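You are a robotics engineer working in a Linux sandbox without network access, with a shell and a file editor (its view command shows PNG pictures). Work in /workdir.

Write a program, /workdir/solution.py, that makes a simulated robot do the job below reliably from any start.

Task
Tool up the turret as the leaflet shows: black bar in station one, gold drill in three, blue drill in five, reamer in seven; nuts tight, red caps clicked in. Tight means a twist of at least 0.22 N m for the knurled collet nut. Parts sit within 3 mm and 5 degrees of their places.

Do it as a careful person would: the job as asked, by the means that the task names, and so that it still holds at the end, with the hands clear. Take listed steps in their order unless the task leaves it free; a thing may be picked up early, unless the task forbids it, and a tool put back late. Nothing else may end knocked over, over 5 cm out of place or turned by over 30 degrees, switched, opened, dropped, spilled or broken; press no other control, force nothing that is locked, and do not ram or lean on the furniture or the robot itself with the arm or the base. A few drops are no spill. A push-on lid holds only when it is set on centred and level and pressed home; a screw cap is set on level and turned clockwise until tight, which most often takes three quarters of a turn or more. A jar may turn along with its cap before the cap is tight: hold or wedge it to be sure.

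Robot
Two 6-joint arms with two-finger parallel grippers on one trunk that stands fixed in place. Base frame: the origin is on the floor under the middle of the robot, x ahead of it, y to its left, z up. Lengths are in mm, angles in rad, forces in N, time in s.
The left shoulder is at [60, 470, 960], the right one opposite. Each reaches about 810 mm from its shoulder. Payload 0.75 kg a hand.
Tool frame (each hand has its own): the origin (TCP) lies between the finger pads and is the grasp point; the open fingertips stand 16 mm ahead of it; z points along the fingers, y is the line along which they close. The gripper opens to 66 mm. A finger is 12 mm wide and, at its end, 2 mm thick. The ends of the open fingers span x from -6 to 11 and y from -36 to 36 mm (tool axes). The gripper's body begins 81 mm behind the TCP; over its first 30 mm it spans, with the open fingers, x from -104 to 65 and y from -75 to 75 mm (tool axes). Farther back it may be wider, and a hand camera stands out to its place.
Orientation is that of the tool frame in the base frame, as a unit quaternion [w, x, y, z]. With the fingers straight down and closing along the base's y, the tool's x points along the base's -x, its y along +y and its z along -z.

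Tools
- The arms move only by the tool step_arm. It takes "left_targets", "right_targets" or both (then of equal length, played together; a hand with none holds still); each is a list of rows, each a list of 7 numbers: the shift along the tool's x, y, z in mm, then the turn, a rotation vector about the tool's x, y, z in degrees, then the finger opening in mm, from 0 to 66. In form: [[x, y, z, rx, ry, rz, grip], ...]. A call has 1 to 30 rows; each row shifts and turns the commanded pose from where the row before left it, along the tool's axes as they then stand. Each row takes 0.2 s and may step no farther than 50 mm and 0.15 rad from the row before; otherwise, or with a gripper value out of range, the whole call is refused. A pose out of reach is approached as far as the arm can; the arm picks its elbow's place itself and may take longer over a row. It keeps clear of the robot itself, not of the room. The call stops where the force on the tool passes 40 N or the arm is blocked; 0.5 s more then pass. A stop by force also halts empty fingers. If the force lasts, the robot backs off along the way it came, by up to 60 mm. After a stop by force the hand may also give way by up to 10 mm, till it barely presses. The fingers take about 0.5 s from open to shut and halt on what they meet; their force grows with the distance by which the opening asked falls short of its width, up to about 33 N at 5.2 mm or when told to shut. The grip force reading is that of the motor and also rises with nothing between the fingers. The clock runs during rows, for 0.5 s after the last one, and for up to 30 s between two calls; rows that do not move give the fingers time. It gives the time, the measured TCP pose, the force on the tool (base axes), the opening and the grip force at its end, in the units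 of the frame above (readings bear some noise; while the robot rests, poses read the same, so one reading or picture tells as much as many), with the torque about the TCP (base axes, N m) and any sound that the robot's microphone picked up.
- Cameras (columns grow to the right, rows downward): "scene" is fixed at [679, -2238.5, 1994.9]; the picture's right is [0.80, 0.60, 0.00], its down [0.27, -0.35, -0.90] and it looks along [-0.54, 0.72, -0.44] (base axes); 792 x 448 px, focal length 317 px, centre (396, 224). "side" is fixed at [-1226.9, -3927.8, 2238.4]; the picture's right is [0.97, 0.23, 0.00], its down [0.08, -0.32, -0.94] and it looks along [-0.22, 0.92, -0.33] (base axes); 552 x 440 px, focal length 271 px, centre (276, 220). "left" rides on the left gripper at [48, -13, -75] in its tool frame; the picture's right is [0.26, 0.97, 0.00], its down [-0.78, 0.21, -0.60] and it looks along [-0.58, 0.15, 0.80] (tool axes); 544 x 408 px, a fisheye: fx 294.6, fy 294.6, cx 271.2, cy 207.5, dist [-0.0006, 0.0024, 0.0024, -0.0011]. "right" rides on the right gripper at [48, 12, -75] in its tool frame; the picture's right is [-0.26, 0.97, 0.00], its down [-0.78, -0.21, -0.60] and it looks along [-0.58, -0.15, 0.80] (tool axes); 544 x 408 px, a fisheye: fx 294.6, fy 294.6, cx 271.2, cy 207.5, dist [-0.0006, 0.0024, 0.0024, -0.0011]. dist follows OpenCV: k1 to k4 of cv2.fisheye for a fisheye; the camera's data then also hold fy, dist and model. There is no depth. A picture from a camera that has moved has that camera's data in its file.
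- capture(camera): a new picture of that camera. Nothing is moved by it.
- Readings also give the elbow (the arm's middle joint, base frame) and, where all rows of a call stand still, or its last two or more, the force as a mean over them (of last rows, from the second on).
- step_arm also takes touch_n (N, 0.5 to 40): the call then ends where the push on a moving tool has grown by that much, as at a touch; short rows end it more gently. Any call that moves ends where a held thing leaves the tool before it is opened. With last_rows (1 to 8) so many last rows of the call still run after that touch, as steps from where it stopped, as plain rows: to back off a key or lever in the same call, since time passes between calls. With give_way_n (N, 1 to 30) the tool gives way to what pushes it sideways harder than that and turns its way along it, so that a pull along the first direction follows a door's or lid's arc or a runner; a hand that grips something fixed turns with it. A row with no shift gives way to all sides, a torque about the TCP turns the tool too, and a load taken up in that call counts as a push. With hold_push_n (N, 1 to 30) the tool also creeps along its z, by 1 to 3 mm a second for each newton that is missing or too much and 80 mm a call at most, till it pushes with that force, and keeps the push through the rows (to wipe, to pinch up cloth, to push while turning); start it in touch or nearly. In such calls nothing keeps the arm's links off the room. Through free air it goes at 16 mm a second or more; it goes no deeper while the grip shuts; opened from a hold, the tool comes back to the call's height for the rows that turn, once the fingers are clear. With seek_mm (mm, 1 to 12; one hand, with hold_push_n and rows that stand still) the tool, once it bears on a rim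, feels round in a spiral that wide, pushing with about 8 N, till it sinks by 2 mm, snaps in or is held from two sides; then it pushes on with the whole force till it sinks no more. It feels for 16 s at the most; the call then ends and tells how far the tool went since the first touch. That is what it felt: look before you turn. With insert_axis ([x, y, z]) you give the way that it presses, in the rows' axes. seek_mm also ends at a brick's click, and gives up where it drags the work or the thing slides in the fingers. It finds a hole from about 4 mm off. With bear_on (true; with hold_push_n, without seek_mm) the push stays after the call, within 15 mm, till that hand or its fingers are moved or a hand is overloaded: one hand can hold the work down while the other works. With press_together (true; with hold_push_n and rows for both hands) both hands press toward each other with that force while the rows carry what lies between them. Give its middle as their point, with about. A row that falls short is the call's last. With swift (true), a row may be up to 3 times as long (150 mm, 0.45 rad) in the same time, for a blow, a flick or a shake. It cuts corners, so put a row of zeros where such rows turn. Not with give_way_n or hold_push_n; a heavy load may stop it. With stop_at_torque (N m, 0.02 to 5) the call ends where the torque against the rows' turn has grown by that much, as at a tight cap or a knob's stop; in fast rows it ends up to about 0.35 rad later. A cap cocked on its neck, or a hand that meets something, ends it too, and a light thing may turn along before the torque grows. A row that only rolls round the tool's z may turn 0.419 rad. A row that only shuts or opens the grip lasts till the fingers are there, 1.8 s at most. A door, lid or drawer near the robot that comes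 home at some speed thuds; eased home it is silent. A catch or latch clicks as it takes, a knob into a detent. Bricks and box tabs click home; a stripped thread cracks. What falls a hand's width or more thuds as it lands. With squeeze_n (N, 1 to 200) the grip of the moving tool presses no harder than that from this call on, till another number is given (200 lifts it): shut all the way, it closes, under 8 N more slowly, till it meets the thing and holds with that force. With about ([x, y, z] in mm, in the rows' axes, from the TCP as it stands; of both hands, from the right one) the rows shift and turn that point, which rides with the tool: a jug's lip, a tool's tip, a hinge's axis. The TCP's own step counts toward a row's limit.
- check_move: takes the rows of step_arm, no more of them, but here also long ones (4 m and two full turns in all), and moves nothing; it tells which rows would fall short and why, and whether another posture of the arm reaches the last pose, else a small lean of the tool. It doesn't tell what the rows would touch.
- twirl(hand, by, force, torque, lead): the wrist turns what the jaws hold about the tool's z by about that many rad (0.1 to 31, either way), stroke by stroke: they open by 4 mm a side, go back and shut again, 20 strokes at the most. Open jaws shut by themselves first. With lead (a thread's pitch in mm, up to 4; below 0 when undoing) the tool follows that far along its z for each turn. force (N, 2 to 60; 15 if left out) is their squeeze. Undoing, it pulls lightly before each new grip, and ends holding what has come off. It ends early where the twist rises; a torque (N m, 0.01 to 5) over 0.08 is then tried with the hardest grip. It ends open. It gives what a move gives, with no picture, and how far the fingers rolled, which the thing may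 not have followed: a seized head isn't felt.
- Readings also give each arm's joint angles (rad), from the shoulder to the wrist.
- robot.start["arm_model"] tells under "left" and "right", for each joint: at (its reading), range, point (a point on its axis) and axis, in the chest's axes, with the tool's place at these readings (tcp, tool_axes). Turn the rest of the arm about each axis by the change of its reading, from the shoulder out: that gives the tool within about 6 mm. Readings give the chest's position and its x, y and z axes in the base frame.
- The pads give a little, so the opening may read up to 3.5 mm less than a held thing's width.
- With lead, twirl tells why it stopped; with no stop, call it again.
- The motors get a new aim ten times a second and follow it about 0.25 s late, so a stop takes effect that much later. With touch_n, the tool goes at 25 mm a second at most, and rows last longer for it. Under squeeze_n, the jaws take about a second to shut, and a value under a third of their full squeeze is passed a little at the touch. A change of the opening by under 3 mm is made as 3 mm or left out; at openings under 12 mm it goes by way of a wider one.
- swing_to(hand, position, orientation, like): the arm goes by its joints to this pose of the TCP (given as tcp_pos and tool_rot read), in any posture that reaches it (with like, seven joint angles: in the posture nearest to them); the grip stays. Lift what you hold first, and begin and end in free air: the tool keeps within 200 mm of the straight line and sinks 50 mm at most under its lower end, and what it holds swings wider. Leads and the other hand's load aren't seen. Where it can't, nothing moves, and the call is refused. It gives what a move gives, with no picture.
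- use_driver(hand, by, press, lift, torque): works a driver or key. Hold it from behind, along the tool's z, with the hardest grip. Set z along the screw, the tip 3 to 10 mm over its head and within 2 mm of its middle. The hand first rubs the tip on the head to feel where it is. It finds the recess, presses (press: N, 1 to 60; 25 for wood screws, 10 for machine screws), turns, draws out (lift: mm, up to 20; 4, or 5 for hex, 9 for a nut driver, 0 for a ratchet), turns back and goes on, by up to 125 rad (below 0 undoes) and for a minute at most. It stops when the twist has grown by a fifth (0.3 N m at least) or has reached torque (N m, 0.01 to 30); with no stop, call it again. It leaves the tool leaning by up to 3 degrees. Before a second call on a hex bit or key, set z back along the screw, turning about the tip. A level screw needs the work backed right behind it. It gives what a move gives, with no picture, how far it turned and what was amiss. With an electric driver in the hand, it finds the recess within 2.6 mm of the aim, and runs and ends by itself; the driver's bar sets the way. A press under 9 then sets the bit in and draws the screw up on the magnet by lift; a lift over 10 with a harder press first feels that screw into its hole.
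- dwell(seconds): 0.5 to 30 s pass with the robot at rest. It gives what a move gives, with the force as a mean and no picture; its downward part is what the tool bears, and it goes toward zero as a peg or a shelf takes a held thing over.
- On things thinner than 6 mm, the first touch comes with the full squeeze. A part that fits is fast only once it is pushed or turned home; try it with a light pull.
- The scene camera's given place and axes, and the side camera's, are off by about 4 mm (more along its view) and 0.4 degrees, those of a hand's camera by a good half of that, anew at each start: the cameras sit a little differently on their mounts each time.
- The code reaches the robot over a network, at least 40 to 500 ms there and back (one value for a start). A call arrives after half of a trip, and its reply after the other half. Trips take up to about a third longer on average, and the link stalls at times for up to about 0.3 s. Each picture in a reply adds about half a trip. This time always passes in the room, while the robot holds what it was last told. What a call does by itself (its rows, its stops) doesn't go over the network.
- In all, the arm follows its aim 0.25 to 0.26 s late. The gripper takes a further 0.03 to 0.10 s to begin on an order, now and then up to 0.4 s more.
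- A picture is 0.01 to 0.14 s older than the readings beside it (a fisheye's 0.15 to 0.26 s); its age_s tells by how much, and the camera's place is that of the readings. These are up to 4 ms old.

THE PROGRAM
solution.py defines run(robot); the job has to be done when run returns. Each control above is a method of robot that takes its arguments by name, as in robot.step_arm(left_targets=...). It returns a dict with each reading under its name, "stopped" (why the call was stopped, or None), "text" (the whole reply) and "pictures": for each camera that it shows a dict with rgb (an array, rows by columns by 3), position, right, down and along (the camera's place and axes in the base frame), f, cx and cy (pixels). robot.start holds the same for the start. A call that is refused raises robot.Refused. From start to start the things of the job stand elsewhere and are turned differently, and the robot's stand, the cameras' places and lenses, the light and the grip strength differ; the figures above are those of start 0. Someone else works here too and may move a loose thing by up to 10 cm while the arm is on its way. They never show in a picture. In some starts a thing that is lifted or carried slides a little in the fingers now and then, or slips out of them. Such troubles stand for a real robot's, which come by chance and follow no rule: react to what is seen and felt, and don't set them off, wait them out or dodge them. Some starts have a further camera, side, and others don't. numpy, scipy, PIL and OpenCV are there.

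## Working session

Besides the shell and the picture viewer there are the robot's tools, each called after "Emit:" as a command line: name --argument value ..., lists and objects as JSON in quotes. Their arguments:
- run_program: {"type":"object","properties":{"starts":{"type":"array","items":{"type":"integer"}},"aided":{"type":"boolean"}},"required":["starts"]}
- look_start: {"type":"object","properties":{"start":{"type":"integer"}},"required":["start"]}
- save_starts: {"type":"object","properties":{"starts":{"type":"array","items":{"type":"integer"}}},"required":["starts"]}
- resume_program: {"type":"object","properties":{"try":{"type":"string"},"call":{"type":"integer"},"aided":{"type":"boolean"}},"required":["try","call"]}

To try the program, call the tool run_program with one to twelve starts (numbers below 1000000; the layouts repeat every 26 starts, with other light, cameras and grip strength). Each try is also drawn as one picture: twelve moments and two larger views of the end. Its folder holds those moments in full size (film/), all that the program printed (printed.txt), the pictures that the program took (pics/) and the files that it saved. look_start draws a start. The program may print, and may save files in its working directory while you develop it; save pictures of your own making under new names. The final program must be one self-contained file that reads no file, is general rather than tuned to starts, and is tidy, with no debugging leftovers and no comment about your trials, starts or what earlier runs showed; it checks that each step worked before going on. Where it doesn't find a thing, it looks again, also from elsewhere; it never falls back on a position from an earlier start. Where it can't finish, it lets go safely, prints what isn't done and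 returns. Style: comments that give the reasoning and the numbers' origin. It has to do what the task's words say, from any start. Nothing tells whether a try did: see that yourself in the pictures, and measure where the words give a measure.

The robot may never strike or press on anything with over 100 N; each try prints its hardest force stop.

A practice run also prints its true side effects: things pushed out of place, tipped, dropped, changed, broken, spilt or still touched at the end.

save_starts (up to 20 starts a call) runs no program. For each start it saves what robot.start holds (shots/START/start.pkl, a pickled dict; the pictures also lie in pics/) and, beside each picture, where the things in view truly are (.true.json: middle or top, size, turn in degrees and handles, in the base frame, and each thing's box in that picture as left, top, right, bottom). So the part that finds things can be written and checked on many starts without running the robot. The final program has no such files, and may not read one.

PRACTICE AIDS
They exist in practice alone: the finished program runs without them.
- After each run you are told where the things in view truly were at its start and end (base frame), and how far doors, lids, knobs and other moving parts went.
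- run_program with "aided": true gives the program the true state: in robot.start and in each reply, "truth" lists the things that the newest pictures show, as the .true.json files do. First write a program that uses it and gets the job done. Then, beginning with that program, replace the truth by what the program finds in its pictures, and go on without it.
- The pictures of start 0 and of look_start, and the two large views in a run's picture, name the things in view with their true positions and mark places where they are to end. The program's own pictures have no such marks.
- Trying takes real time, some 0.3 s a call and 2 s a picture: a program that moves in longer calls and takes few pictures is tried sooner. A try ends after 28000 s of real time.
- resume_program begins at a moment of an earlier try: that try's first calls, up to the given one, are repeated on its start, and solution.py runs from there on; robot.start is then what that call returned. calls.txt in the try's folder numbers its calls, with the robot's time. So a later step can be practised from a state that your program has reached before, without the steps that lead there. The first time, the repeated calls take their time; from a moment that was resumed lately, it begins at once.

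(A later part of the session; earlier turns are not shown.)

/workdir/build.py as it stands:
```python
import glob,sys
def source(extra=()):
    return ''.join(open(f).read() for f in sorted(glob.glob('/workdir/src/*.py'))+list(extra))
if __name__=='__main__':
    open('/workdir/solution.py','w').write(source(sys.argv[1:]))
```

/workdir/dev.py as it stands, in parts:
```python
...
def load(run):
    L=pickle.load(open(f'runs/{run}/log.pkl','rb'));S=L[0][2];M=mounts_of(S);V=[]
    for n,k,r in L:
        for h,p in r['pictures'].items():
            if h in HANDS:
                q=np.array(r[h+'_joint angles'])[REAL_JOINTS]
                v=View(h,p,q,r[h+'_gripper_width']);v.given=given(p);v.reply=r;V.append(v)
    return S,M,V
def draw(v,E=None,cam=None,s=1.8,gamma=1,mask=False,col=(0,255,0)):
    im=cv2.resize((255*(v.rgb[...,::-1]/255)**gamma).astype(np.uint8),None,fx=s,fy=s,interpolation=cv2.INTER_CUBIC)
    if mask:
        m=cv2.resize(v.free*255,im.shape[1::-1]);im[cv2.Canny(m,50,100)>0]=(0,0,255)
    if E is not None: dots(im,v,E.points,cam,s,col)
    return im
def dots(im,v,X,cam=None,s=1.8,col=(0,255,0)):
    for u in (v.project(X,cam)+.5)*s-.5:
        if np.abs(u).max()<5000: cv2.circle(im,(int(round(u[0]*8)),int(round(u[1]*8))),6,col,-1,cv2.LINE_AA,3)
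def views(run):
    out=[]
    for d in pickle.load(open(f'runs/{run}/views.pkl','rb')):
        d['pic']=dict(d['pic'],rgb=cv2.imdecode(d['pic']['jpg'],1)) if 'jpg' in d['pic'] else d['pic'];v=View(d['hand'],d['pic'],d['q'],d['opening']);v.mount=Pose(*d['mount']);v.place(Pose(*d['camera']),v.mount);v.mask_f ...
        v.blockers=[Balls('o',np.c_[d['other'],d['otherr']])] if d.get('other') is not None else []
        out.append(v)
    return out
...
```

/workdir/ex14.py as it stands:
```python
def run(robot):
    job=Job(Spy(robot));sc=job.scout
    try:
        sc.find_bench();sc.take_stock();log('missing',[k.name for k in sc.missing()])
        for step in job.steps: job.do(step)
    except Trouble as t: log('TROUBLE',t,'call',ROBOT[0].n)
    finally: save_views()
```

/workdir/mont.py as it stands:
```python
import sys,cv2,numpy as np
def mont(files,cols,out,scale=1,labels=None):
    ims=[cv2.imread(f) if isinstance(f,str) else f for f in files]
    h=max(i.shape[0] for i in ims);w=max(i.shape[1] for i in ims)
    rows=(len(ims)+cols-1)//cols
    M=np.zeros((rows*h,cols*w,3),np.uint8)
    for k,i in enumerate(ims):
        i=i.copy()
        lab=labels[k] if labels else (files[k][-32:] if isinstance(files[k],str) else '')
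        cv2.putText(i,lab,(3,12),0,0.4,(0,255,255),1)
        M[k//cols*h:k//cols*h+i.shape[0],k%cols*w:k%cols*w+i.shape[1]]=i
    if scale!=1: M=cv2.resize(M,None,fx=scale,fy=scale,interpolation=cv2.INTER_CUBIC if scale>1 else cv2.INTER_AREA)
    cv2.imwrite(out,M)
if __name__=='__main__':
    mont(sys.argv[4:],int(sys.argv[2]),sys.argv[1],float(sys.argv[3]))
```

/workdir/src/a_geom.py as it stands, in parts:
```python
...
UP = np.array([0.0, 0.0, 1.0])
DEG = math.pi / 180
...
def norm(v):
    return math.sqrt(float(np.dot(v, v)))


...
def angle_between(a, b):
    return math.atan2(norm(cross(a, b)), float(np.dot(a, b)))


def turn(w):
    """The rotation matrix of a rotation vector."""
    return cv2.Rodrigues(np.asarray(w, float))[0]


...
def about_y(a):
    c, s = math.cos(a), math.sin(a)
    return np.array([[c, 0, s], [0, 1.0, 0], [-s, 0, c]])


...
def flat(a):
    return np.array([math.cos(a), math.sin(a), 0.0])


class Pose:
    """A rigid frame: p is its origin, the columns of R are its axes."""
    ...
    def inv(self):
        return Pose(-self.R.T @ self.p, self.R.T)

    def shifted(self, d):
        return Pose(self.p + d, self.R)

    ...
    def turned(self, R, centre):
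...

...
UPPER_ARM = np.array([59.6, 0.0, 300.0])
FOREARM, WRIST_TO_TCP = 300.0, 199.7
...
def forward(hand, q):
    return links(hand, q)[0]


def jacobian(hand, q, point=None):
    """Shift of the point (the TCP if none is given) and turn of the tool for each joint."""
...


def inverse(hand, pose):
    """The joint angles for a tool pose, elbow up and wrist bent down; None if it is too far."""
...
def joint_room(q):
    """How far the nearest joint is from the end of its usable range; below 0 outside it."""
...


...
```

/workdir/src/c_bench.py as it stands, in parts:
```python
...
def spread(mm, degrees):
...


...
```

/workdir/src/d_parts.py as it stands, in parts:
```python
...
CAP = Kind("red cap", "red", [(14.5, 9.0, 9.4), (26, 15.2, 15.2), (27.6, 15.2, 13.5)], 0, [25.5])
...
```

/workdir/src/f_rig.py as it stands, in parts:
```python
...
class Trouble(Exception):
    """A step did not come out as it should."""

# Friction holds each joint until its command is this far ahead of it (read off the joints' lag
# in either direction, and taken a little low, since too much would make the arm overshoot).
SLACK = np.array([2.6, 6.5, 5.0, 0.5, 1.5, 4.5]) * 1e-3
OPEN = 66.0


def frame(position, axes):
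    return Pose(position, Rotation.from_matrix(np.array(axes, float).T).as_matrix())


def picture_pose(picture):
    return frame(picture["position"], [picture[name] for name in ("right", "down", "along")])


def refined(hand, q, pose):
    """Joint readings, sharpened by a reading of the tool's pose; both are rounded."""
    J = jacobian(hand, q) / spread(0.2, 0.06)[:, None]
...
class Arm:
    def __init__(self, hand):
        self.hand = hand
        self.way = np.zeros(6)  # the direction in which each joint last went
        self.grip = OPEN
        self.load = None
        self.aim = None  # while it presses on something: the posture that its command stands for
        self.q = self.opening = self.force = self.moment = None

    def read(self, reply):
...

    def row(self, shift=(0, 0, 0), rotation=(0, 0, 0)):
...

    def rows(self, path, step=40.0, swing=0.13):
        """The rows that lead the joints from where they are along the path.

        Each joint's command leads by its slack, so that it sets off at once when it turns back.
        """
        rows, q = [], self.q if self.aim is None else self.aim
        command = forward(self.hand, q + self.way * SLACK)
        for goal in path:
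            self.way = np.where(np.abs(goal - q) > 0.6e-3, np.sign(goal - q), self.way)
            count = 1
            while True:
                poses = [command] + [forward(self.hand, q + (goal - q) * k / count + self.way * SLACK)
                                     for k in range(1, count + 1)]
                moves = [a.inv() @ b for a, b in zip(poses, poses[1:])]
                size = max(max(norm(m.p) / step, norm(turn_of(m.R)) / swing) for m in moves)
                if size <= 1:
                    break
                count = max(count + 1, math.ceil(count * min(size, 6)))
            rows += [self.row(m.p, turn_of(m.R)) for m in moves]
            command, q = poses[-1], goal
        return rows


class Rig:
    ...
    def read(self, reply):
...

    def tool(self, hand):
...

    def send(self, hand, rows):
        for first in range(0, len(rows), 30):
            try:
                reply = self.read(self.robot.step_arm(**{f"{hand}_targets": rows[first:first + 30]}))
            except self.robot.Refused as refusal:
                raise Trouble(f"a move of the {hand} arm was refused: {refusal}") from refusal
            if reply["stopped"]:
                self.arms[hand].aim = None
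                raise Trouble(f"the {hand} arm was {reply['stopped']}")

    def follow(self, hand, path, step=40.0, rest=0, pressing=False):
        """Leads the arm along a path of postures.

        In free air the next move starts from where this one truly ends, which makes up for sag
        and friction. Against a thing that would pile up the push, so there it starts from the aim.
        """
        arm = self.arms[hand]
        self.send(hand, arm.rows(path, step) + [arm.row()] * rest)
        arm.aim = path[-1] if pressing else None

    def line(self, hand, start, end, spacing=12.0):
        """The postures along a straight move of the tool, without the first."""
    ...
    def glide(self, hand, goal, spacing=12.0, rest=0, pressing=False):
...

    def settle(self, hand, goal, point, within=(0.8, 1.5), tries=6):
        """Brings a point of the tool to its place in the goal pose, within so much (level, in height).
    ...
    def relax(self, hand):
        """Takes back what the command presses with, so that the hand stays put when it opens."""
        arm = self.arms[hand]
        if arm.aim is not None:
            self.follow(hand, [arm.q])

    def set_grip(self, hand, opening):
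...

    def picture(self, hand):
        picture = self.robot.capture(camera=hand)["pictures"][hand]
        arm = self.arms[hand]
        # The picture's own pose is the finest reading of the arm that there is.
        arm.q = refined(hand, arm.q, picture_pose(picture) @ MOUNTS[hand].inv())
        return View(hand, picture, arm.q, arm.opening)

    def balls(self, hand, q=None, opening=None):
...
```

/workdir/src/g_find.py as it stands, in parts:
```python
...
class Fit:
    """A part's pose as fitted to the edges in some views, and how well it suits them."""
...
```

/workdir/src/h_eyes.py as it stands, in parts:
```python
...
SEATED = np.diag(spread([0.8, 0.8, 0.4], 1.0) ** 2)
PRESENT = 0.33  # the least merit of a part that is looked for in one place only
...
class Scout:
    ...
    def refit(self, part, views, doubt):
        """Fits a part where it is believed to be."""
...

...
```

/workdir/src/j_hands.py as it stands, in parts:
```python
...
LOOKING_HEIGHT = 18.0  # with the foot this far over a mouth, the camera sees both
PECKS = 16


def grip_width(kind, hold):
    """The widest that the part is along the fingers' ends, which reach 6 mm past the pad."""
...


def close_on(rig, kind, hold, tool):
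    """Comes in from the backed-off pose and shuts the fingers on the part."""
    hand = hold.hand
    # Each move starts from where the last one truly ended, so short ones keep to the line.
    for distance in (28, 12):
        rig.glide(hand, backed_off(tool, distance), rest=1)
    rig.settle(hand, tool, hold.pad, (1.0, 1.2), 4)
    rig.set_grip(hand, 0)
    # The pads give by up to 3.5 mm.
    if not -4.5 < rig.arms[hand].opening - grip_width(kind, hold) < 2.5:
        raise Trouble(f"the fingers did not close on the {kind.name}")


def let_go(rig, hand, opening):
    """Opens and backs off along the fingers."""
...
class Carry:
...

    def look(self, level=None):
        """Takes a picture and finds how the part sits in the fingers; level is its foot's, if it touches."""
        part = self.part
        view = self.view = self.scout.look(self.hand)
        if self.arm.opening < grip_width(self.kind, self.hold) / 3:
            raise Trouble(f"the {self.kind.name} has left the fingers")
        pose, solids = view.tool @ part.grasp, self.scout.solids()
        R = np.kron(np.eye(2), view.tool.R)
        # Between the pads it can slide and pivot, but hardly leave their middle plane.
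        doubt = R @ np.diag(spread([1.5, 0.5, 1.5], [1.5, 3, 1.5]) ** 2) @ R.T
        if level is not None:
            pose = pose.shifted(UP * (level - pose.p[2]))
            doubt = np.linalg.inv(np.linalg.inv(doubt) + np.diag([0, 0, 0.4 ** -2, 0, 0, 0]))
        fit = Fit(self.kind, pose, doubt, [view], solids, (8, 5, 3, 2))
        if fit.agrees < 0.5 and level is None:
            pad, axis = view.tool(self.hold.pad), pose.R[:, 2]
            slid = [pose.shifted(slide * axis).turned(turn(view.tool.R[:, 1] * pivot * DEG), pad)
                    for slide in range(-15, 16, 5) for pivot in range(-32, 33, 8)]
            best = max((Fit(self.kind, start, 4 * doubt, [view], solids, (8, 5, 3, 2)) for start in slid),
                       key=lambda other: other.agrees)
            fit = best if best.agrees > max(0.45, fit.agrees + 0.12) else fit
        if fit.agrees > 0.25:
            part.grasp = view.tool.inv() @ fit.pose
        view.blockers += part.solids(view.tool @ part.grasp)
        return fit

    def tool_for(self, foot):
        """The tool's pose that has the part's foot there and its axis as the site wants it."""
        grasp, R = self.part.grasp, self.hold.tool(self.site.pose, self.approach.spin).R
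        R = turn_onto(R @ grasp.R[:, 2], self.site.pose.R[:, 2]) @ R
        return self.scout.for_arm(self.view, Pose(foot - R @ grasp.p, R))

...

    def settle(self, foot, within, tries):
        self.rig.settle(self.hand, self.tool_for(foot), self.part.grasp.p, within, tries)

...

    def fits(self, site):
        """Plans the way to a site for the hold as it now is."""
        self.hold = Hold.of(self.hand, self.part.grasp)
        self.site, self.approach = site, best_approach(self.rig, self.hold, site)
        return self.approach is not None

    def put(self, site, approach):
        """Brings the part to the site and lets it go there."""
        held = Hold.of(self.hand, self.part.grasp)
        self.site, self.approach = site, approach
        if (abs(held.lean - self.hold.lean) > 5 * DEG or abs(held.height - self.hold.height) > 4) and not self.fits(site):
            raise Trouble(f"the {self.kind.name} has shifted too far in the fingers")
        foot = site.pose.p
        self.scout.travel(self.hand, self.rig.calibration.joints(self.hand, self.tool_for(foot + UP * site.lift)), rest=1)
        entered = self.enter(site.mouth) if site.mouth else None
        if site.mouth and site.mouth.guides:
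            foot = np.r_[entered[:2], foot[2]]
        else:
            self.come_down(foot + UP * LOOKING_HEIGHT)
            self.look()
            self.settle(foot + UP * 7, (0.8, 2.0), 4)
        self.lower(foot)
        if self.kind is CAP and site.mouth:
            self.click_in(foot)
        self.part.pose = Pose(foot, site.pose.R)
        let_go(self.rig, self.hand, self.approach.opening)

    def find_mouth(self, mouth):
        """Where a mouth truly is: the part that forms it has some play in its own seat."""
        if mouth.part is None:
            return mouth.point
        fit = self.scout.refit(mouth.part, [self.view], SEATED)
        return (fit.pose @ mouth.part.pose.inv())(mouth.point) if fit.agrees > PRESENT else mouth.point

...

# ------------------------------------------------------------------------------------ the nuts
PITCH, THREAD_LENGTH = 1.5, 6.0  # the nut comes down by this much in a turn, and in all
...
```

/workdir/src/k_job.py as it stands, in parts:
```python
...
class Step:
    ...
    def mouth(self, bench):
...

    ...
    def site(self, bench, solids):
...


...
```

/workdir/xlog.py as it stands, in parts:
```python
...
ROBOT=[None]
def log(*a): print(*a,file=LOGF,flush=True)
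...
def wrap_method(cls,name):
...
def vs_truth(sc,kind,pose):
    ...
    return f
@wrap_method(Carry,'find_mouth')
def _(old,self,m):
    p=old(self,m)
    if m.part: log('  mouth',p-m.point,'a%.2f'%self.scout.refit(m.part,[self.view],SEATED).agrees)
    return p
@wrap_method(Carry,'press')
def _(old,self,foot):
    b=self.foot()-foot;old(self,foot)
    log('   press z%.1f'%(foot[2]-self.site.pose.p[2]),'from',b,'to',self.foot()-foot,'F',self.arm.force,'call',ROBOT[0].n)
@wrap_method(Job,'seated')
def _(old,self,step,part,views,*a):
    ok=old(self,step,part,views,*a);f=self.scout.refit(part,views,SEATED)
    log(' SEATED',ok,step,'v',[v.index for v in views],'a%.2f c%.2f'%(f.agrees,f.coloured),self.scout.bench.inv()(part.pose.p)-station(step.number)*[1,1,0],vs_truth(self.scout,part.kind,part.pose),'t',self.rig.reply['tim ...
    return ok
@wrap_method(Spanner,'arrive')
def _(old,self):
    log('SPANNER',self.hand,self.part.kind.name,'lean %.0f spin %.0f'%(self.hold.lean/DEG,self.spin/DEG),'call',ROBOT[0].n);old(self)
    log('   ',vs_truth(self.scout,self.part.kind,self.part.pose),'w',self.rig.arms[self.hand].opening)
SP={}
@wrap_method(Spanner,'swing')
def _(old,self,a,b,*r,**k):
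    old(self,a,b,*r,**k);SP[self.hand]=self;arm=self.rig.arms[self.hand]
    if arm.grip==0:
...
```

```bash
cd /workdir; cat runs/029_start1/log.txt
```

```text
POSTURE 0 [ 0.9  0.4  1.7 -0.1  0.5  0.1]
0.7 0 -1.4,0.8,21 -1.3,1.5,17 -1.9,1.0,15 -2.2,0.6,11 -2.1,1.1,9 -0.4,0.1,6 0.4,0.5,4 0.8,1.3,3 0.3,0.4,1 0.8,-0.2,-2
0.7 0 0.5,-0.9,20 0.9,-0.3,18 1.2,1.9,18 2.0,3.0,18 0.4,1.0,14 -0.2,0.8,13 -0.1,1.2,13 -0.5,0.7,11 -0.5,0.8,8 -0.8,0.6,6 -1.2,0.4,4 -1.2,0.7,2 -1.1,1.0,-0 -0.4,0.1,-3
0.7 0 0.6,1.6,24 1.0,2.3,23 0.2,1.8,21 -0.4,1.3,19 -0.4,1.3,19 -0.9,1.2,17 -0.9,1.3,15 -1.6,0.3,12 -0.5,-0.1,11 1.1,-0.4,8 0.9,-0.7,6 0.9,-1.4,3 1.0,-1.7,0 1.2,-1.5,-2
0.7 0 1.0,2.9,25 0.4,1.8,23 -0.0,0.2,20 0.6,0.3,19 0.8,0.2,18 0.8,-0.1,15 0.3,-0.8,13 0.4,-1.1,11 0.3,-1.4,8 0.7,-1.4,6 0.5,-0.8,3 0.6,0.0,1 0.6,-0.1,-0 0.6,0.1,-3
1.0 0 -0.1,4.2,25 0.0,-0.0,20 0.0,0.0,20 0.3,0.2,18 0.2,0.1,16 0.2,0.2,15 -0.1,-0.6,12 0.2,-0.4,10 0.4,-0.3,8 0.7,-0.4,6 1.3,-0.2,3 1.0,-0.7,1 0.8,-1.0,-1
1.0 0 -0.7,1.1,23 0.1,2.2,21 -0.2,2.5,20 -1.1,0.4,17 0.4,0.2,16 0.5,0.3,14 0.1,-0.3,13 0.4,-0.2,10 0.9,-0.2,7 0.9,-0.9,5 0.8,-1.2,2 1.2,-0.9,1 0.2,-0.3,-1 -0.4,0.7,-3
1.0 0 -0.8,2.3,24 -0.1,1.7,23 1.2,0.4,21 1.0,0.1,20 0.4,-1.4,17 0.4,-1.6,15 0.1,-2.2,11 0.5,-2.0,8 -1.1,-1.2,4 -0.2,0.5,1 0.5,2.1,0 1.2,3.3,1 -0.9,0.3,-5
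1.0 0 2.3,1.8,25 1.2,0.1,22 1.0,-0.7,20 1.1,-1.1,18 1.6,-1.1,16 0.7,-0.3,14 -0.1,0.7,12 -0.2,0.9,10 -0.4,0.9,7 -0.8,0.3,5 -1.1,0.6,3 -0.9,1.0,1 -1.0,1.3,-1
0.7 1 1.2,0.3,23 1.8,1.1,23 1.4,0.4,21 1.3,-0.0,20 0.5,-0.4,18 0.5,-0.0,16 0.6,0.4,14 -0.0,0.0,12 -0.2,0.2,11 -0.8,-0.4,7 -0.9,-0.2,6 -1.4,-0.4,1 -1.4,0.4,-1 -1.2,0.4,-3
0.7 1 1.6,1.6,23 2.5,3.3,24 2.0,2.2,21 0.6,0.4,17 0.7,0.2,17 -0.0,-0.8,14 0.2,-0.5,14 0.4,-0.0,12 1.0,0.0,11 0.9,-0.0,9 0.2,-1.1,6 0.2,-0.9,3 0.6,-0.4,1 -0.1,0.5,0 -0.5,0.6,-2
0.7 1 1.3,4.4,27 -0.9,2.1,22 -0.0,0.7,21 -0.8,0.2,19 -0.0,1.2,18 -0.2,1.1,16 0.1,0.4,13 0.7,-0.6,12 0.7,-1.1,9 1.0,-1.0,7 1.0,-0.7,5 1.4,-0.9,3 0.7,-2.2,0 -0.3,-2.5,-4
0.7 1 1.5,3.3,25 -0.3,1.1,21 -0.8,0.6,20 -0.5,1.2,19 -1.0,0.7,17 -0.1,-0.2,15 -0.1,0.1,12 -0.2,0.4,10 0.1,-0.6,7 0.5,-1.0,5 0.7,-1.1,2 0.9,-1.2,1 1.3,-0.9,-2
POSTURE 1 [ 1.   0.9  0.9 -0.7  0.6  0.9]
0.7 0 -1.1,0.7,18 -0.8,-0.1,16 -0.5,0.3,16 -0.2,0.5,14 -0.1,0.2,12 -0.1,-0.3,10 0.2,-0.7,7 -0.1,-1.4,1 -0.2,-1.3,-1
0.7 0 2.5,0.2,25 -0.5,-1.5,17 -0.7,-1.4,17 -0.6,-1.1,15 -1.0,-1.5,10 0.3,0.1,8 0.2,0.9,7 0.9,1.9,8 0.3,1.4,5 -0.6,0.2,1 -0.7,0.2,-0 -0.6,0.5,0 -0.2,1.2,-1
0.7 0 -0.3,1.5,26 -0.0,1.8,25 0.1,2.9,25 -1.3,1.6,19 -1.7,1.6,16 -1.8,1.8,16 -0.7,1.8,15 -0.2,-0.5,11 0.2,-0.2,12 0.3,-0.2,9 0.9,0.1,9 0.7,-0.3,6 0.5,-0.8,3 1.1,-0.4,1 1.2,-0.3,0 0.8,-1.1,-2
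0.7 0 1.7,2.6,28 -0.0,0.3,20 -0.2,0.1,19 -0.4,-0.2,17 -0.3,0.5,18 -0.1,0.6,16 0.1,1.6,16 -1.3,-0.1,10 -0.7,0.8,10 -0.4,0.5,7 -0.7,0.5,4 -0.6,0.7,4 -0.4,1.1,3 -1.1,0.7,0 -1.0,0.4,-2
1.0 0 1.7,2.0,25 1.0,0.5,19 0.6,-0.6,16 0.4,-1.5,13 0.4,-1.4,13 0.9,-1.7,11 1.8,-0.3,8 1.7,1.1,9 0.7,-0.1,5 0.1,0.6,4 -0.8,-0.3,-0 -1.0,-0.3,-1 -1.0,0.2,-3
1.0 0 -1.9,4.2,30 0.9,-0.1,23 0.7,-0.7,20 1.1,-1.0,20 1.2,-1.3,19 1.3,-1.7,15 1.7,-2.2,12 -0.8,-0.4,6 -0.8,-0.7,4 0.1,0.7,1 0.3,1.5,1 0.2,2.0,-1 -1.4,0.3,-7
1.0 0 0.8,-1.2,21 0.7,0.9,22 0.6,2.1,23 -0.5,-0.0,18 -0.3,0.4,19 -0.4,0.9,18 -0.5,0.7,17 -0.9,0.4,15 -0.6,1.1,15 -0.7,1.8,16 0.9,0.1,13 0.3,-1.6,9 0.5,-1.8,9 0.7,-1.6,10 1.2,-1.4,9 1.8,-1.5,6 0.9,-0.1,4 0.5,1.0,4 0.4,1.3,3 -0.1,1.2,1
1.0 0 -1.3,2.7,22 -2.4,2.0,18 0.3,0.1,16 0.6,0.1,15 0.4,-0.8,13 0.7,-0.2,14 1.0,-0.5,13 1.2,-0.5,13 1.3,-1.3,11 1.5,-1.4,11 0.3,0.2,12 0.2,0.9,12 -0.4,1.1,10 -1.4,0.2,6 -1.1,0.9,6 -1.0,1.7,7 -2.1,0.8,3 -0.2,0.4,2 -0.2,0.9,2 1.2,-0.3,-1
0.7 1 1.2,1.2,24 0.8,1.5,23 0.3,0.4,20 -0.8,-0.3,15 -0.9,-0.1,15 -0.9,1.0,15 -0.6,1.6,14 -1.2,0.9,11 -1.2,1.4,10 -0.8,0.6,7 -0.1,0.3,5 -0.1,0.2,2 0.0,0.3,1 0.4,0.1,-0 0.3,0.2,-3
0.7 1 0.4,0.6,18 0.5,1.4,18 0.3,1.3,15 0.4,1.4,13 -0.8,-1.0,7 -0.6,-0.9,7 -0.2,-0.9,7 0.1,-1.0,4 0.1,-1.4,1 1.5,0.5,-1 2.4,1.4,1 1.1,-0.8,-6
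0.7 1 -0.4,-0.0,20 0.0,0.7,21 -0.2,1.0,21 -1.5,-0.2,15 -1.6,0.1,15 -1.3,0.6,16 -1.1,1.7,17 -0.8,2.8,17 -0.1,0.5,12 -0.5,-0.4,10 -0.1,-0.5,10 0.4,-0.3,10 0.8,0.4,11 1.2,0.9,11 1.3,-0.2,8 0.7,-0.8,6 0.7,-0.9,5 0.7,-1.4,1 0.3,-1.9,-3
0.7 1 1.1,1.9,23 0.0,1.3,17 -0.8,0.7,13 -1.1,1.0,12 -1.7,-0.4,7 -1.7,-0.4,7 -1.8,0.5,5 -1.1,0.4,3 -0.4,0.6,2 0.2,1.6,3 0.7,0.1,-1
POSTURE 2 [ 0.7  0.6  1.4  0.5  0.9 -1.2]
0.7 0 0.9,0.9,20 0.5,0.5,16 0.8,0.6,15 -0.1,-0.0,13 -0.1,0.2,11 -0.3,0.2,9 -0.8,0.1,7 -0.3,0.3,4 -0.4,0.2,1 -0.9,0.0,-1
0.7 0 2.0,0.6,24 0.0,-1.1,19 0.3,-1.1,17 1.3,-0.5,16 2.2,0.3,14 0.7,-0.8,10 1.4,-0.4,10 0.3,0.2,8 -0.4,-0.3,5 -0.3,-0.0,4 -0.6,-0.3,1 -0.4,-0.1,-2
0.7 0 2.1,1.8,25 0.7,1.0,22 -0.1,0.4,20 -0.3,0.6,19 -0.5,0.4,17 -1.1,0.3,13 -1.0,0.2,11 -0.3,0.8,10 -0.3,0.9,8 -0.6,0.6,6 0.4,-0.3,4 0.8,0.0,2 0.4,-0.9,-0 0.5,-1.1,-2
0.7 0 4.3,1.9,26 0.5,-0.5,18 0.4,0.6,18 0.3,0.8,17 -0.2,0.6,15 0.2,1.1,15 -0.9,0.3,12 -1.0,0.7,11 -1.3,0.7,9 -1.2,0.8,6 -1.3,0.8,4 -1.1,1.3,2 -0.8,1.4,0 -0.8,-0.3,-2
1.0 0 1.9,0.2,24 1.6,0.4,22 1.1,-0.1,19 1.5,-0.1,18 0.1,-1.5,14 -0.3,-0.6,13 -0.1,0.6,10 -0.0,1.2,10 -0.7,0.7,8 -0.4,0.6,5 -0.1,0.7,4 -1.3,-0.5,1 -1.6,-0.5,-2
1.0 0 3.6,0.8,26 0.5,-2.1,19 2.2,-1.2,19 1.7,-0.3,18 -0.7,0.5,16 -0.6,1.1,16 -0.9,1.1,13 -1.7,0.5,10 -2.3,0.1,6 -3.0,-0.3,1 0.8,-0.7,-1
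1.0 0 3.6,1.5,26 0.0,-1.6,18 0.9,-1.4,18 1.4,-0.8,18 2.4,-0.4,17 0.2,-0.7,14 0.3,0.6,14 -0.3,0.4,11 -0.9,0.3,9 -1.2,-0.1,5 -1.5,-0.1,2 -1.5,0.1,-1 -1.6,-0.2,-4
1.0 0 3.0,1.5,25 0.9,-0.4,20 0.7,-0.9,17 0.1,-1.3,15 0.5,-1.2,14 0.7,-1.1,13 2.1,-0.0,12 0.1,-0.3,9 -0.3,0.3,7 0.2,1.0,7 -1.0,-0.3,3 -1.7,-0.2,-0 -2.1,-0.5,-4
0.7 1 -0.0,-0.0,23 0.4,0.1,21 2.0,1.1,21 2.0,1.0,19 0.6,-0.1,16 -0.2,0.2,14 0.1,0.6,14 -0.1,1.1,11 -1.0,0.7,10 -0.9,0.7,8 -1.4,0.7,5 -1.0,1.3,3 0.2,0.8,0 -0.3,-0.4,-2
0.7 1 3.2,0.7,25 3.0,0.4,23 1.7,-0.8,19 -0.0,0.6,18 0.1,1.2,16 -0.8,0.9,14 -1.2,0.9,13 -0.8,0.9,10 -0.6,1.0,8 -0.7,1.0,6 -0.5,1.3,3 -0.6,-0.7,1 -0.9,-0.9,-2
0.7 1 3.3,-0.3,26 2.3,-1.0,22 1.3,-0.6,21 0.2,0.0,19 -0.4,-0.3,16 -0.3,-0.1,14 0.0,0.7,12 -0.8,0.5,10 -1.2,0.1,6 -1.5,0.1,3 -1.6,0.1,1 -1.1,0.6,-0 -0.7,0.8,-3
0.7 1 0.3,1.8,23 0.6,2.9,23 -0.5,2.1,20 -1.8,1.1,18 -0.6,0.4,17 -0.4,0.1,15 -0.1,0.2,12 -0.1,0.3,10 0.3,0.4,8 0.7,0.4,6 0.2,-0.3,3 -0.3,-1.0,1 -0.6,-1.6,-4
```

```bash
cd /workdir; cat > t28.py <<'E'
from dev import *
S=pickle.load(open('runs/023_start1/servo.pkl','rb'))
for s in S:
    if s['call'] in range(189,198) or s['call'] in (100,101,102,134,135,136): print(s['call'],(s['q']-s['goal'])*1e3,s['F'],s['q'])
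s=[s for s in S if s['call']==190][0];q=s['q'];T=forward('right',q);foot=T([3.5,0,10])-25.5*UP
J=jacobian('right',q,foot)[:3];print(J[2])
for w in (1,.5,.25,.12):
    C=J@np.diag(1/np.array([1,1,1,w,w,w]))@J.T;print(w,C[:,2]/C[2,2])
E
python3 t28.py; cat runs/023_start16/log.txt
```

```text
100 [ 3.67 -1.94 -6.71 -1.06  5.36 -5.06] [-6.3 -7.   5.1] [ 1.1   0.93  0.97 -0.53  1.44  1.95]
101 [  4.63 -13.21  -8.38  -3.23  16.74  -3.  ] [-1.8  2.2 11.9] [ 1.1   0.93  0.97 -0.53  1.44  1.96]
102 [  5.64 -17.96  -9.57  -4.8   23.84  -6.93] [-7.1 -6.9 16. ] [ 1.1   0.93  0.97 -0.53  1.44  1.96]
134 [ 0.11 -5.27 -3.31  5.35  3.97  2.94] [1.8 3.  4.6] [ 0.77  0.78  1.25 -0.05  0.62  0.15]
135 [  0.76 -17.09  -5.91   6.8   13.75   1.73] [-2.9 -3.1 11.3] [ 0.77  0.78  1.25 -0.05  0.62  0.15]
136 [  0.93 -22.68  -5.56   6.92  19.19  -0.7 ] [-7.9 -5.8 16.8] [ 0.77  0.78  1.25 -0.05  0.61  0.15]
189 [ 1.39 -9.98  1.25 -4.17 -1.65 -4.41] [-6.6 -9.5  9.4] [ 0.98  0.99  1.03 -1.12  0.45  1.39]
190 [  1.53 -10.98  -7.18   2.74   1.13 -12.49] [ -8.7 -12.3  10.9] [ 0.98  0.99  1.03 -1.12  0.45  1.4 ]
191 [  1.73 -20.36  -8.85  -0.39   2.74 -12.97] [ -8.2 -12.5  13.7] [ 0.98  1.    1.02 -1.15  0.44  1.42]
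192 [  1.81 -24.04 -10.46  -9.16   2.16  -5.01] [ -7.1 -10.8  13.8] [ 0.98  1.    1.02 -1.18  0.44  1.45]
193 [  1.97 -28.92 -11.27 -11.33   2.58  -5.42] [ -7.  -10.2  14.1] [ 0.98  1.01  1.01 -1.19  0.44  1.46]
194 [  1.22 -29.8  -19.   -10.89   2.57  -7.75] [-6.9 -8.3 16.7] [ 0.98  1.01  1.   -1.2   0.44  1.47]
195 [  0.71 -30.82 -27.35  -6.31   2.85 -14.98] [ -6.9 -10.3  17.6] [ 0.98  1.02  0.99 -1.21  0.44  1.48]
196 [  0.66 -34.75 -31.39   1.55   4.84 -25.79] [-5.6 -8.2 19.2] [ 0.98  1.03  0.99 -1.22  0.44  1.48]
197 [  0.74 -39.82 -29.63 -15.84   3.35  -7.45] [-6.4 -8.4 21.3] [ 0.98  1.03  0.98 -1.25  0.43  1.51]
[   0.   -706.32 -422.58  -72.91  -34.06    0.07]
1 [0.19 0.29 1.  ]
0.5 [0.19 0.3  1.  ]
0.25 [0.2  0.31 1.  ]
0.12 [0.2  0.34 1.  ]
missing []
STATE 0 call 61 t 101.0
TAKE red cap left lean 30 h26 spin 180 open 46 cost 0.5 [-153.3    4.6    0.6] lift 22.0 call 61 t 101.0
TROUBLE a red cap has been moved call 67
```

```bash
cd /workdir; ls runs/023_start16; cat > t29.py <<'E'
from dev import *
V=views('023_start16')
seen={}
for i,v in enumerate(V):
    for t in v.d['truth'] or []:
        if 'cap' in t['name']: seen.setdefault(tuple(t['centre']),[]).append(i)
for k,x in seen.items(): print(k,x)
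v=V[-1];print(v.d['O'],[(n,np.round(p[0]+v.d['O'])) for n,p in v.d['parts'] if 'cap' in n], len(V))
E
python3 t29.py; cat runs/023_start16/printed.txt | head; tail -12 runs/023_start16/calls.txt
```

```text
calls.txt
film
film.png
log.txt
pics
printed.txt
servo.pkl
solution.py
state_0.pkl
views.pkl
(301.0, -144.0, 754.0) [0, 1, 2, 3, 4, 5, 6, 7, 8, 9, 10, 11, 12, 13, 14, 15, 16, 17, 18, 19, 20, 23, 25, 26, 28, 29]
(689.0, -357.0, 754.0) [0, 1, 2, 3, 4, 5, 6, 7, 8, 9, 10, 11, 12, 13, 14, 15, 16, 17, 18, 19, 20, 22, 23, 24, 25, 26, 27, 28, 29]
(292.0, -25.0, 754.0) [0, 3, 5, 8, 10, 11, 12, 13, 14, 15, 19, 23, 25, 26]
(459.0, -496.0, 754.0) [0, 3, 19, 20, 21, 22, 24, 25]
[445. -30. 740.] [('red cap', array([ 689., -357.,  740.])), ('red cap', array([ 459., -497.,  740.])), ('red cap', array([292., -25., 741.])), ('red cap', array([ 301., -144.,  740.]))] 30
56 95.9 s step_arm
57 96.1 s capture
58 98.3 s step_arm
59 98.5 s capture
60 101.0 s step_arm
61 101.2 s capture
62 118.2 s step_arm
63 122.5 s step_arm
64 122.7 s capture
65 124.2 s step_arm
66 127.7 s step_arm
67 127.9 s capture
```

```bash
cd /workdir; cat > t29.py <<'E'
from dev import *
V=views('023_start16')
ims=[]
for i in (25,26,28,29):
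    v=V[i];im=draw(v,s=1.2)
    for n,p in v.d['parts'] or V[-1].d['parts']:
        if 'cap' in n: dots(im,v,Pose(*p)(CAP.core),s=1.2)
    ims.append(im);print(i,v.hand,v.anchored,[t['centre'] for t in v.d['truth'] if 'cap' in t['name']])
cv2.imwrite('v/a.png',np.vstack([np.hstack(ims[:2]),np.hstack(ims[2:])]))
E
python3 t29.py
```

```text
25 right True [[301.0, -144.0, 754.0], [689.0, -357.0, 754.0], [292.0, -25.0, 754.0], [459.0, -496.0, 754.0]]
26 right True [[301.0, -144.0, 754.0], [689.0, -357.0, 754.0], [292.0, -25.0, 754.0]]
28 left True [[301.0, -144.0, 754.0], [689.0, -357.0, 754.0]]
29 left True [[301.0, -144.0, 754.0], [689.0, -357.0, 754.0]]
```

View /workdir/v/a.png

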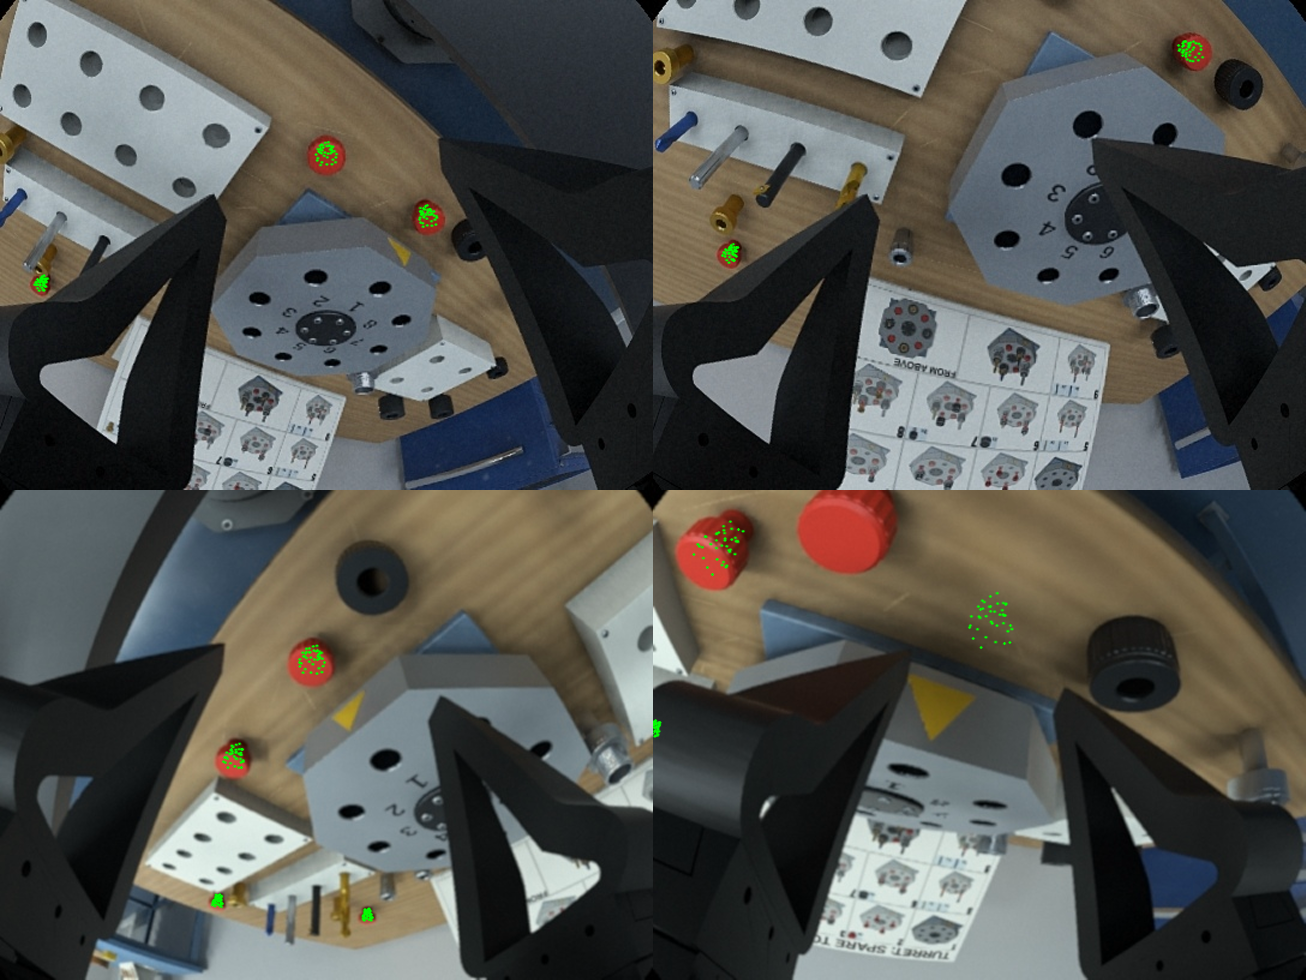

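```bash
cd /workdir; cp -r src bak/src_c4; python3 - <<'E'
import re
p='src/f_rig.py';s=open(p).read()
s=s.replace('''# Friction holds each joint until its command is this far ahead of it (read off the joints' lag
# in either direction, and taken a little low, since too much would make the arm overshoot).
SLACK = np.array([2.6, 6.5, 5.0, 0.5, 1.5, 4.5]) * 1e-3
OPEN = 66.0

''','''OPEN = 66.0


def slack(q):
    """How far each joint's command has to be ahead of it before friction lets it go.

    Read off the joints' lag in either direction and taken a quarter low, since too much would
    make the arm overshoot. The shoulder's grows with its load, that is with the wrist's reach.
    """
    reach = (about_y(q[1]) @ UPPER_ARM)[0] + FOREARM * math.sin(q[1] + q[2])
    return np.array([2.6, 0.022 * reach, 3.0, 0.5, 1.0, 2.5]) * 1e-3

''')
s=s.replace('''        self.aim = None  # while it presses on something: the posture that its command stands for
        self.q = self.opening = self.force = self.moment = None
''','''        self.aim = None  # while it feels its way or presses: the posture that its command stands for
        self.q = self.opening = self.force = self.moment = None
        self.resting = True

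    @property
    def origin(self):
        """The posture that the next move is reckoned from."""
        return self.q if self.aim is None else self.aim

    @property
    def lead(self):
        """How far the command has gone on without the tool."""
        return forward(self.hand, self.origin).p - forward(self.hand, self.q).p
''')
s=s.replace('''        rows, q = [], self.q if self.aim is None else self.aim
        command = forward(self.hand, q + self.way * SLACK)
''','''        rows, q = [], self.origin
        command = forward(self.hand, q + self.way * slack(q))
''')
s=s.replace('''                poses = [command] + [forward(self.hand, q + (goal - q) * k / count + self.way * SLACK)
                                     for k in range(1, count + 1)]
''','''                poses = [command] + [forward(self.hand, posture + self.way * slack(posture))
                                     for posture in np.linspace(q, goal, count + 1)[1:]]
''')
s=s.replace('''            if reply["stopped"]:
                self.arms[hand].aim = None
                raise Trouble(f"the {hand} arm was {reply['stopped']}")
''','''            if reply["stopped"]:
                self.arms[hand].aim = None
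                raise Trouble(f"the {hand} arm was {reply['stopped']}")
        self.arms[hand].resting = not any(rows[-1][:6])
''')
s=s.replace('''        arm = self.arms[hand]
        start = self.calibration.tool(hand, arm.q if arm.aim is None else arm.aim)
        self.follow(hand, self.line(hand, start, goal, spacing), rest=rest, pressing=pressing)
''','''        start = self.calibration.tool(hand, self.arms[hand].origin)
        self.follow(hand, self.line(hand, start, goal, spacing), rest=rest, pressing=pressing)

    def shift(self, hand, move):
        """Shifts the command without turning it: any turn jogs the wrist by some 4 mrad."""
        arm = self.arms[hand]
        start = forward(hand, arm.origin)
        goal = inverse(hand, start.shifted(move))
        if joint_room(goal) < -0.07:
            raise Trouble(f"the {hand} arm is at the end of its reach")
        count = max(1, math.ceil(norm(move) / 5))
        self.send(hand, [arm.row(start.R.T @ move / count)] * count + [arm.row()])
        arm.way = np.where(np.abs(goal - arm.origin) > 1.5e-3, np.sign(goal - arm.origin), arm.way)
        arm.aim = goal
''')
s=s.replace('''        if arm.aim is not None:
            self.follow(hand, [arm.q])
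''','''        if norm(arm.lead) > 2:
            way = arm.way
            self.shift(hand, -arm.lead)
            arm.way = way
        arm.aim = None
''')
s=s.replace('''    def picture(self, hand):
        picture = self.robot.capture(camera=hand)["pictures"][hand]
        arm = self.arms[hand]
''','''    def picture(self, hand):
        arm = self.arms[hand]
        if not arm.resting:
            # A picture is a quarter of a second older than the readings that go with it.
            self.send(hand, [arm.row()])
        picture = self.robot.capture(camera=hand)["pictures"][hand]
''')
open(p,'w').write(s)

p='src/j_hands.py';s=open(p).read()
a=s.index('    def settle(self, foot, within, tries):');b=s.index('    def fits(self, site):')
s=s[:a]+s[b:]
a=s.index('        entered = self.enter(site.mouth)');b=s.index('    def find_mouth(self, mouth):')
s=s[:a]+'''        if site.mouth:
            self.enter(site.mouth)
        if not (site.mouth and site.mouth.guides):
            self.hover(foot)
            self.feel_down(self.find_mouth(site.mouth, foot) if site.mouth else foot, 0.0, 0)
        self.lower(foot[2])
        if self.kind is CAP and site.mouth:
            self.click_in()
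        self.part.pose = Pose(foot, site.pose.R)
        let_go(self.rig, self.hand, self.approach.opening)

'''+'''    def find_mouth(self, mouth, point):
        """Where a point on a mouth's axis truly is: the part that forms it has some play in its own seat."""
        if mouth.part is None:
            return point
        fit = self.scout.refit(mouth.part, [self.view], SEATED)
        return (fit.pose @ mouth.part.pose.inv())(point) if fit.agrees > PRESENT else point

    def hover(self, point):
        """Brings the foot to where the camera sees both it and the point below, and looks."""
        self.rig.relax(self.hand)
        goal = point + UP * LOOKING_HEIGHT
        # Short moves keep to the line. The last one goes down, as will all that follow.
        for up in np.arange(max(self.foot()[2] - goal[2] - 14, 10), 7, -14):
            self.rig.glide(self.hand, self.tool_for(goal + UP * up), rest=1)
        self.rig.glide(self.hand, self.tool_for(goal), rest=1)
        axis = self.part.grasp.R[:, 2]
        self.look()
        if angle_between(axis, self.part.grasp.R[:, 2]) > 1.5 * DEG:
            self.rig.glide(self.hand, self.tool_for(goal), rest=1)

    def feel_down(self, point, depth, rubs):
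        """Steers the foot down to a point and tells whether it got that much deeper.

        The joints stick and slip, so the foot comes down about a millimetre off, which is what the
        chamfers only just catch. Where it lands on the rim, it is rubbed round there with some 4 N,
        in a spiral that slowly widens to meet what the picture had wrong.
        """
        rubbed = 0
        for _ in range(rubs + 24):
            foot, lead = self.foot(), self.arm.lead
            if foot[2] < point[2] - depth + 1:
                return True
            bears = lead[2] < (-8 if foot[2] < point[2] + 3 else -16)
            rubbed += bears
            if rubbed > rubs or norm(lead[:2]) > 10:
                break
            aim = point + 0.55 * math.sqrt(max(rubbed - 3, 0)) * flat(2.4 * rubbed)
            down = 0.0 if bears else np.clip((foot[2] - point[2]) / 3, 2.5, 5)
            self.rig.shift(self.hand, np.r_[(0.8 if bears else 0.5) * (aim - foot)[:2], -down])
        return False

    def enter(self, mouth):
        """Gets the foot into a mouth."""
        for _ in range(ENTRY_TRIES):
            self.hover(mouth.point)
            if self.feel_down(self.find_mouth(mouth, mouth.point), 5.0, 12):
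                return
        raise Trouble(f"the {self.kind.name} does not go in")

    def lower(self, level):
        """Goes on down till the part bears on something, as a rule with its foot on that level."""
        for _ in range(24):
            left, lead = self.foot()[2] - level, -self.arm.lead[2]
            if lead > (5 if left < 2.5 else 14) or left < -10:
                return
            self.rig.shift(self.hand, -UP * np.clip(left - lead, 3, 10))

    def click_in(self):
        """Presses till the cap snaps in. The soft joints give the 15 to 20 N when led 10 to 30 mm deeper."""
        for _ in range(10):
            if self.clicked or norm(self.arm.force) > 34:
                return
            self.rig.shift(self.hand, -4 * giving(self.hand, self.arm.q, self.part.grasp.p))


'''+s[s.index('# ------------------------------------------------------------------------------------ the nuts'):]
s=s.replace('PECKS = 16\n','ENTRY_TRIES = 4\n')
s=s.replace('''def close_on(rig''','''def giving(hand, q, point):
    """The way that a point of the tool gives when pushed straight up, for each mm that it rises."""
    J = jacobian(hand, q, forward(hand, q)(point))[:3]
    way = (J * [1, 1, 1, 3, 3, 3]) @ J[2]  # the wrist's joints are about three times as soft
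    return way / way[2]


def close_on(rig''')
a=s.index('    def look(self, level=None):');b=s.index('    def tool_for(self, foot):')
s=s[:a]+'''    def look(self):
        """Takes a picture and finds how the part sits in the fingers."""
        part = self.part
        view = self.view = self.scout.look(self.hand)
        if self.arm.opening < grip_width(self.kind, self.hold) / 3:
            raise Trouble(f"the {self.kind.name} has left the fingers")
        pose, solids = view.tool @ part.grasp, self.scout.solids()
        R = np.kron(np.eye(2), view.tool.R)
        # Between the pads it can slide and pivot, but hardly leave their middle plane.
        doubt = R @ np.diag(spread([1.5, 0.5, 1.5], [1.5, 3, 1.5]) ** 2) @ R.T
        fit = Fit(self.kind, pose, doubt, [view], solids, (8, 5, 3, 2))
        if fit.agrees < 0.5:
            pad, axis = view.tool(self.hold.pad), pose.R[:, 2]
            slid = [pose.shifted(slide * axis).turned(turn(view.tool.R[:, 1] * pivot * DEG), pad)
                    for slide in range(-15, 16, 5) for pivot in range(-32, 33, 8)]
            best = max((Fit(self.kind, start, 4 * doubt, [view], solids, (8, 5, 3, 2)) for start in slid),
                       key=lambda other: other.agrees)
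            fit = best if best.agrees > max(0.45, fit.agrees + 0.12) else fit
        if fit.agrees > 0.35:
            part.grasp = view.tool.inv() @ fit.pose
        view.blockers += part.solids(view.tool @ part.grasp)
        return fit

'''+s[b:]
open(p,'w').write(s)

p='xlog.py';s=open(p).read()
a=s.index("@wrap_method(Carry,'find_mouth')");b=s.index("@wrap_method(Job,'seated')")
s=s[:a]+'''@wrap_method(Carry,'find_mouth')
def _(old,self,m,pt):
    p=old(self,m,pt)
    if m.part: log('  mouth',p-pt,'a%.2f'%self.scout.refit(m.part,[self.view],SEATED).agrees,vs_truth(self.scout,m.part.kind,m.part.pose.shifted(p-pt)))
    return p
TRACE=[None]
@wrap_method(Rig,'shift')
def _(old,self,hand,move):
    old(self,hand,move)
    if TRACE[0]: TRACE[0]()
def traced(name,ref):
    @wrap_method(Carry,name)
    def _(old,self,*a):
        out=[]
        def f():
            m=self.foot()-ref(self,*a);out.append('%.1f,%.1f,%.1f(%.0f)'%(*m,self.arm.lead[2]))
        f();TRACE[0]=f;r=None
        try: r=old(self,*a)
        finally: TRACE[0]=None;log('   '+name,r,' '.join(out),'F',self.arm.force,'lead',self.arm.lead,'call',ROBOT[0].n)
        return r
traced('feel_down',lambda s,p,*a:p);traced('lower',lambda s,*a:s.site.pose.p);traced('click_in',lambda s:s.site.pose.p)
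'''+s[b:]
open(p,'w').write(s)
E
python3 build.py xlog.py ex14.py; python3 -c "import solution" && rm log.txt
```

```text
(no output)
```

Emit:
run_program --starts '[5]' --aided true

```text
start 5: the program ran to its end; ended at 200 s after 132 calls; force stops 0; side effects: none; picture: runs/030_start5/film.png
truly, at the start (base frame, mm): boring holder middle [723.0, 285.0, 775.0], turned -117.0 degrees; reducing sleeve middle [335.0, 65.0, 759.0], turned -153.0 degrees; boring holder middle [372.0, 406.0, 775.0], turned 56.0 degrees; reducing sleeve middle [624.0, -130.0, 759.0], turned -112.0 degrees; collet holder middle [545.0, 376.0, 778.0], turned -31.0 degrees; spring collet middle [510.0, -208.0, 759.0], turned 59.0 degrees; collet holder middle [572.0, 159.0, 778.0], turned 113.0 degrees; spring collet middle [745.0, -263.0, 759.0], turned 124.0 degrees; twist drill middle [555.0, -173.0, 801.0], turned -90.0 degrees; boring bar middle [555.0, -227.0, 794.0], turned -90.0 degrees; knurled collet nut middle [375.0, 148.0, 753.0], turned 26.0 degrees; knurled collet nut middle [343.0, 287.0, 753.0], turned 116.0 degrees; blanking cap middle [636.0, -287.0, 754.0], turned -25.0 degrees; blanking cap middle [333.0, -434.0, 754.0], turned 115.0 degrees; blanking cap middle [349.0, -105.0, 754.0], turned 37.0 degrees; blanking cap middle [638.0, -226.0, 754.0], turned 139.0 degrees
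truly, at the end (base frame, mm): boring holder middle [723.0, 285.0, 775.0], turned -117.0 degrees; boring holder middle [372.0, 406.0, 775.0], turned 56.0 degrees; reducing sleeve middle [624.0, -130.0, 759.0], turned -112.0 degrees; collet holder middle [545.0, 376.0, 778.0], turned -31.0 degrees; spring collet middle [510.0, -208.0, 759.0], turned 59.0 degrees; collet holder middle [572.0, 159.0, 778.0], turned 113.0 degrees; spring collet middle [745.0, -263.0, 759.0], turned 124.0 degrees; twist drill middle [555.0, -173.0, 801.0], turned -90.0 degrees; boring bar middle [555.0, -227.0, 794.0], turned -90.0 degrees; reamer middle [555.0, -282.0, 796.0], turned -90.0 degrees; short spot drill middle [555.0, -338.0, 785.0], turned -90.0 degrees; blanking cap middle [636.0, -287.0, 754.0], turned -25.0 degrees; blanking cap middle [554.0, -39.0, 802.0], turned 20.0 degrees; blanking cap middle [638.0, -226.0, 754.0], turned 139.0 degrees; leaflet middle [794.0, 3.0, 873.0], turned -94.0 degrees
```

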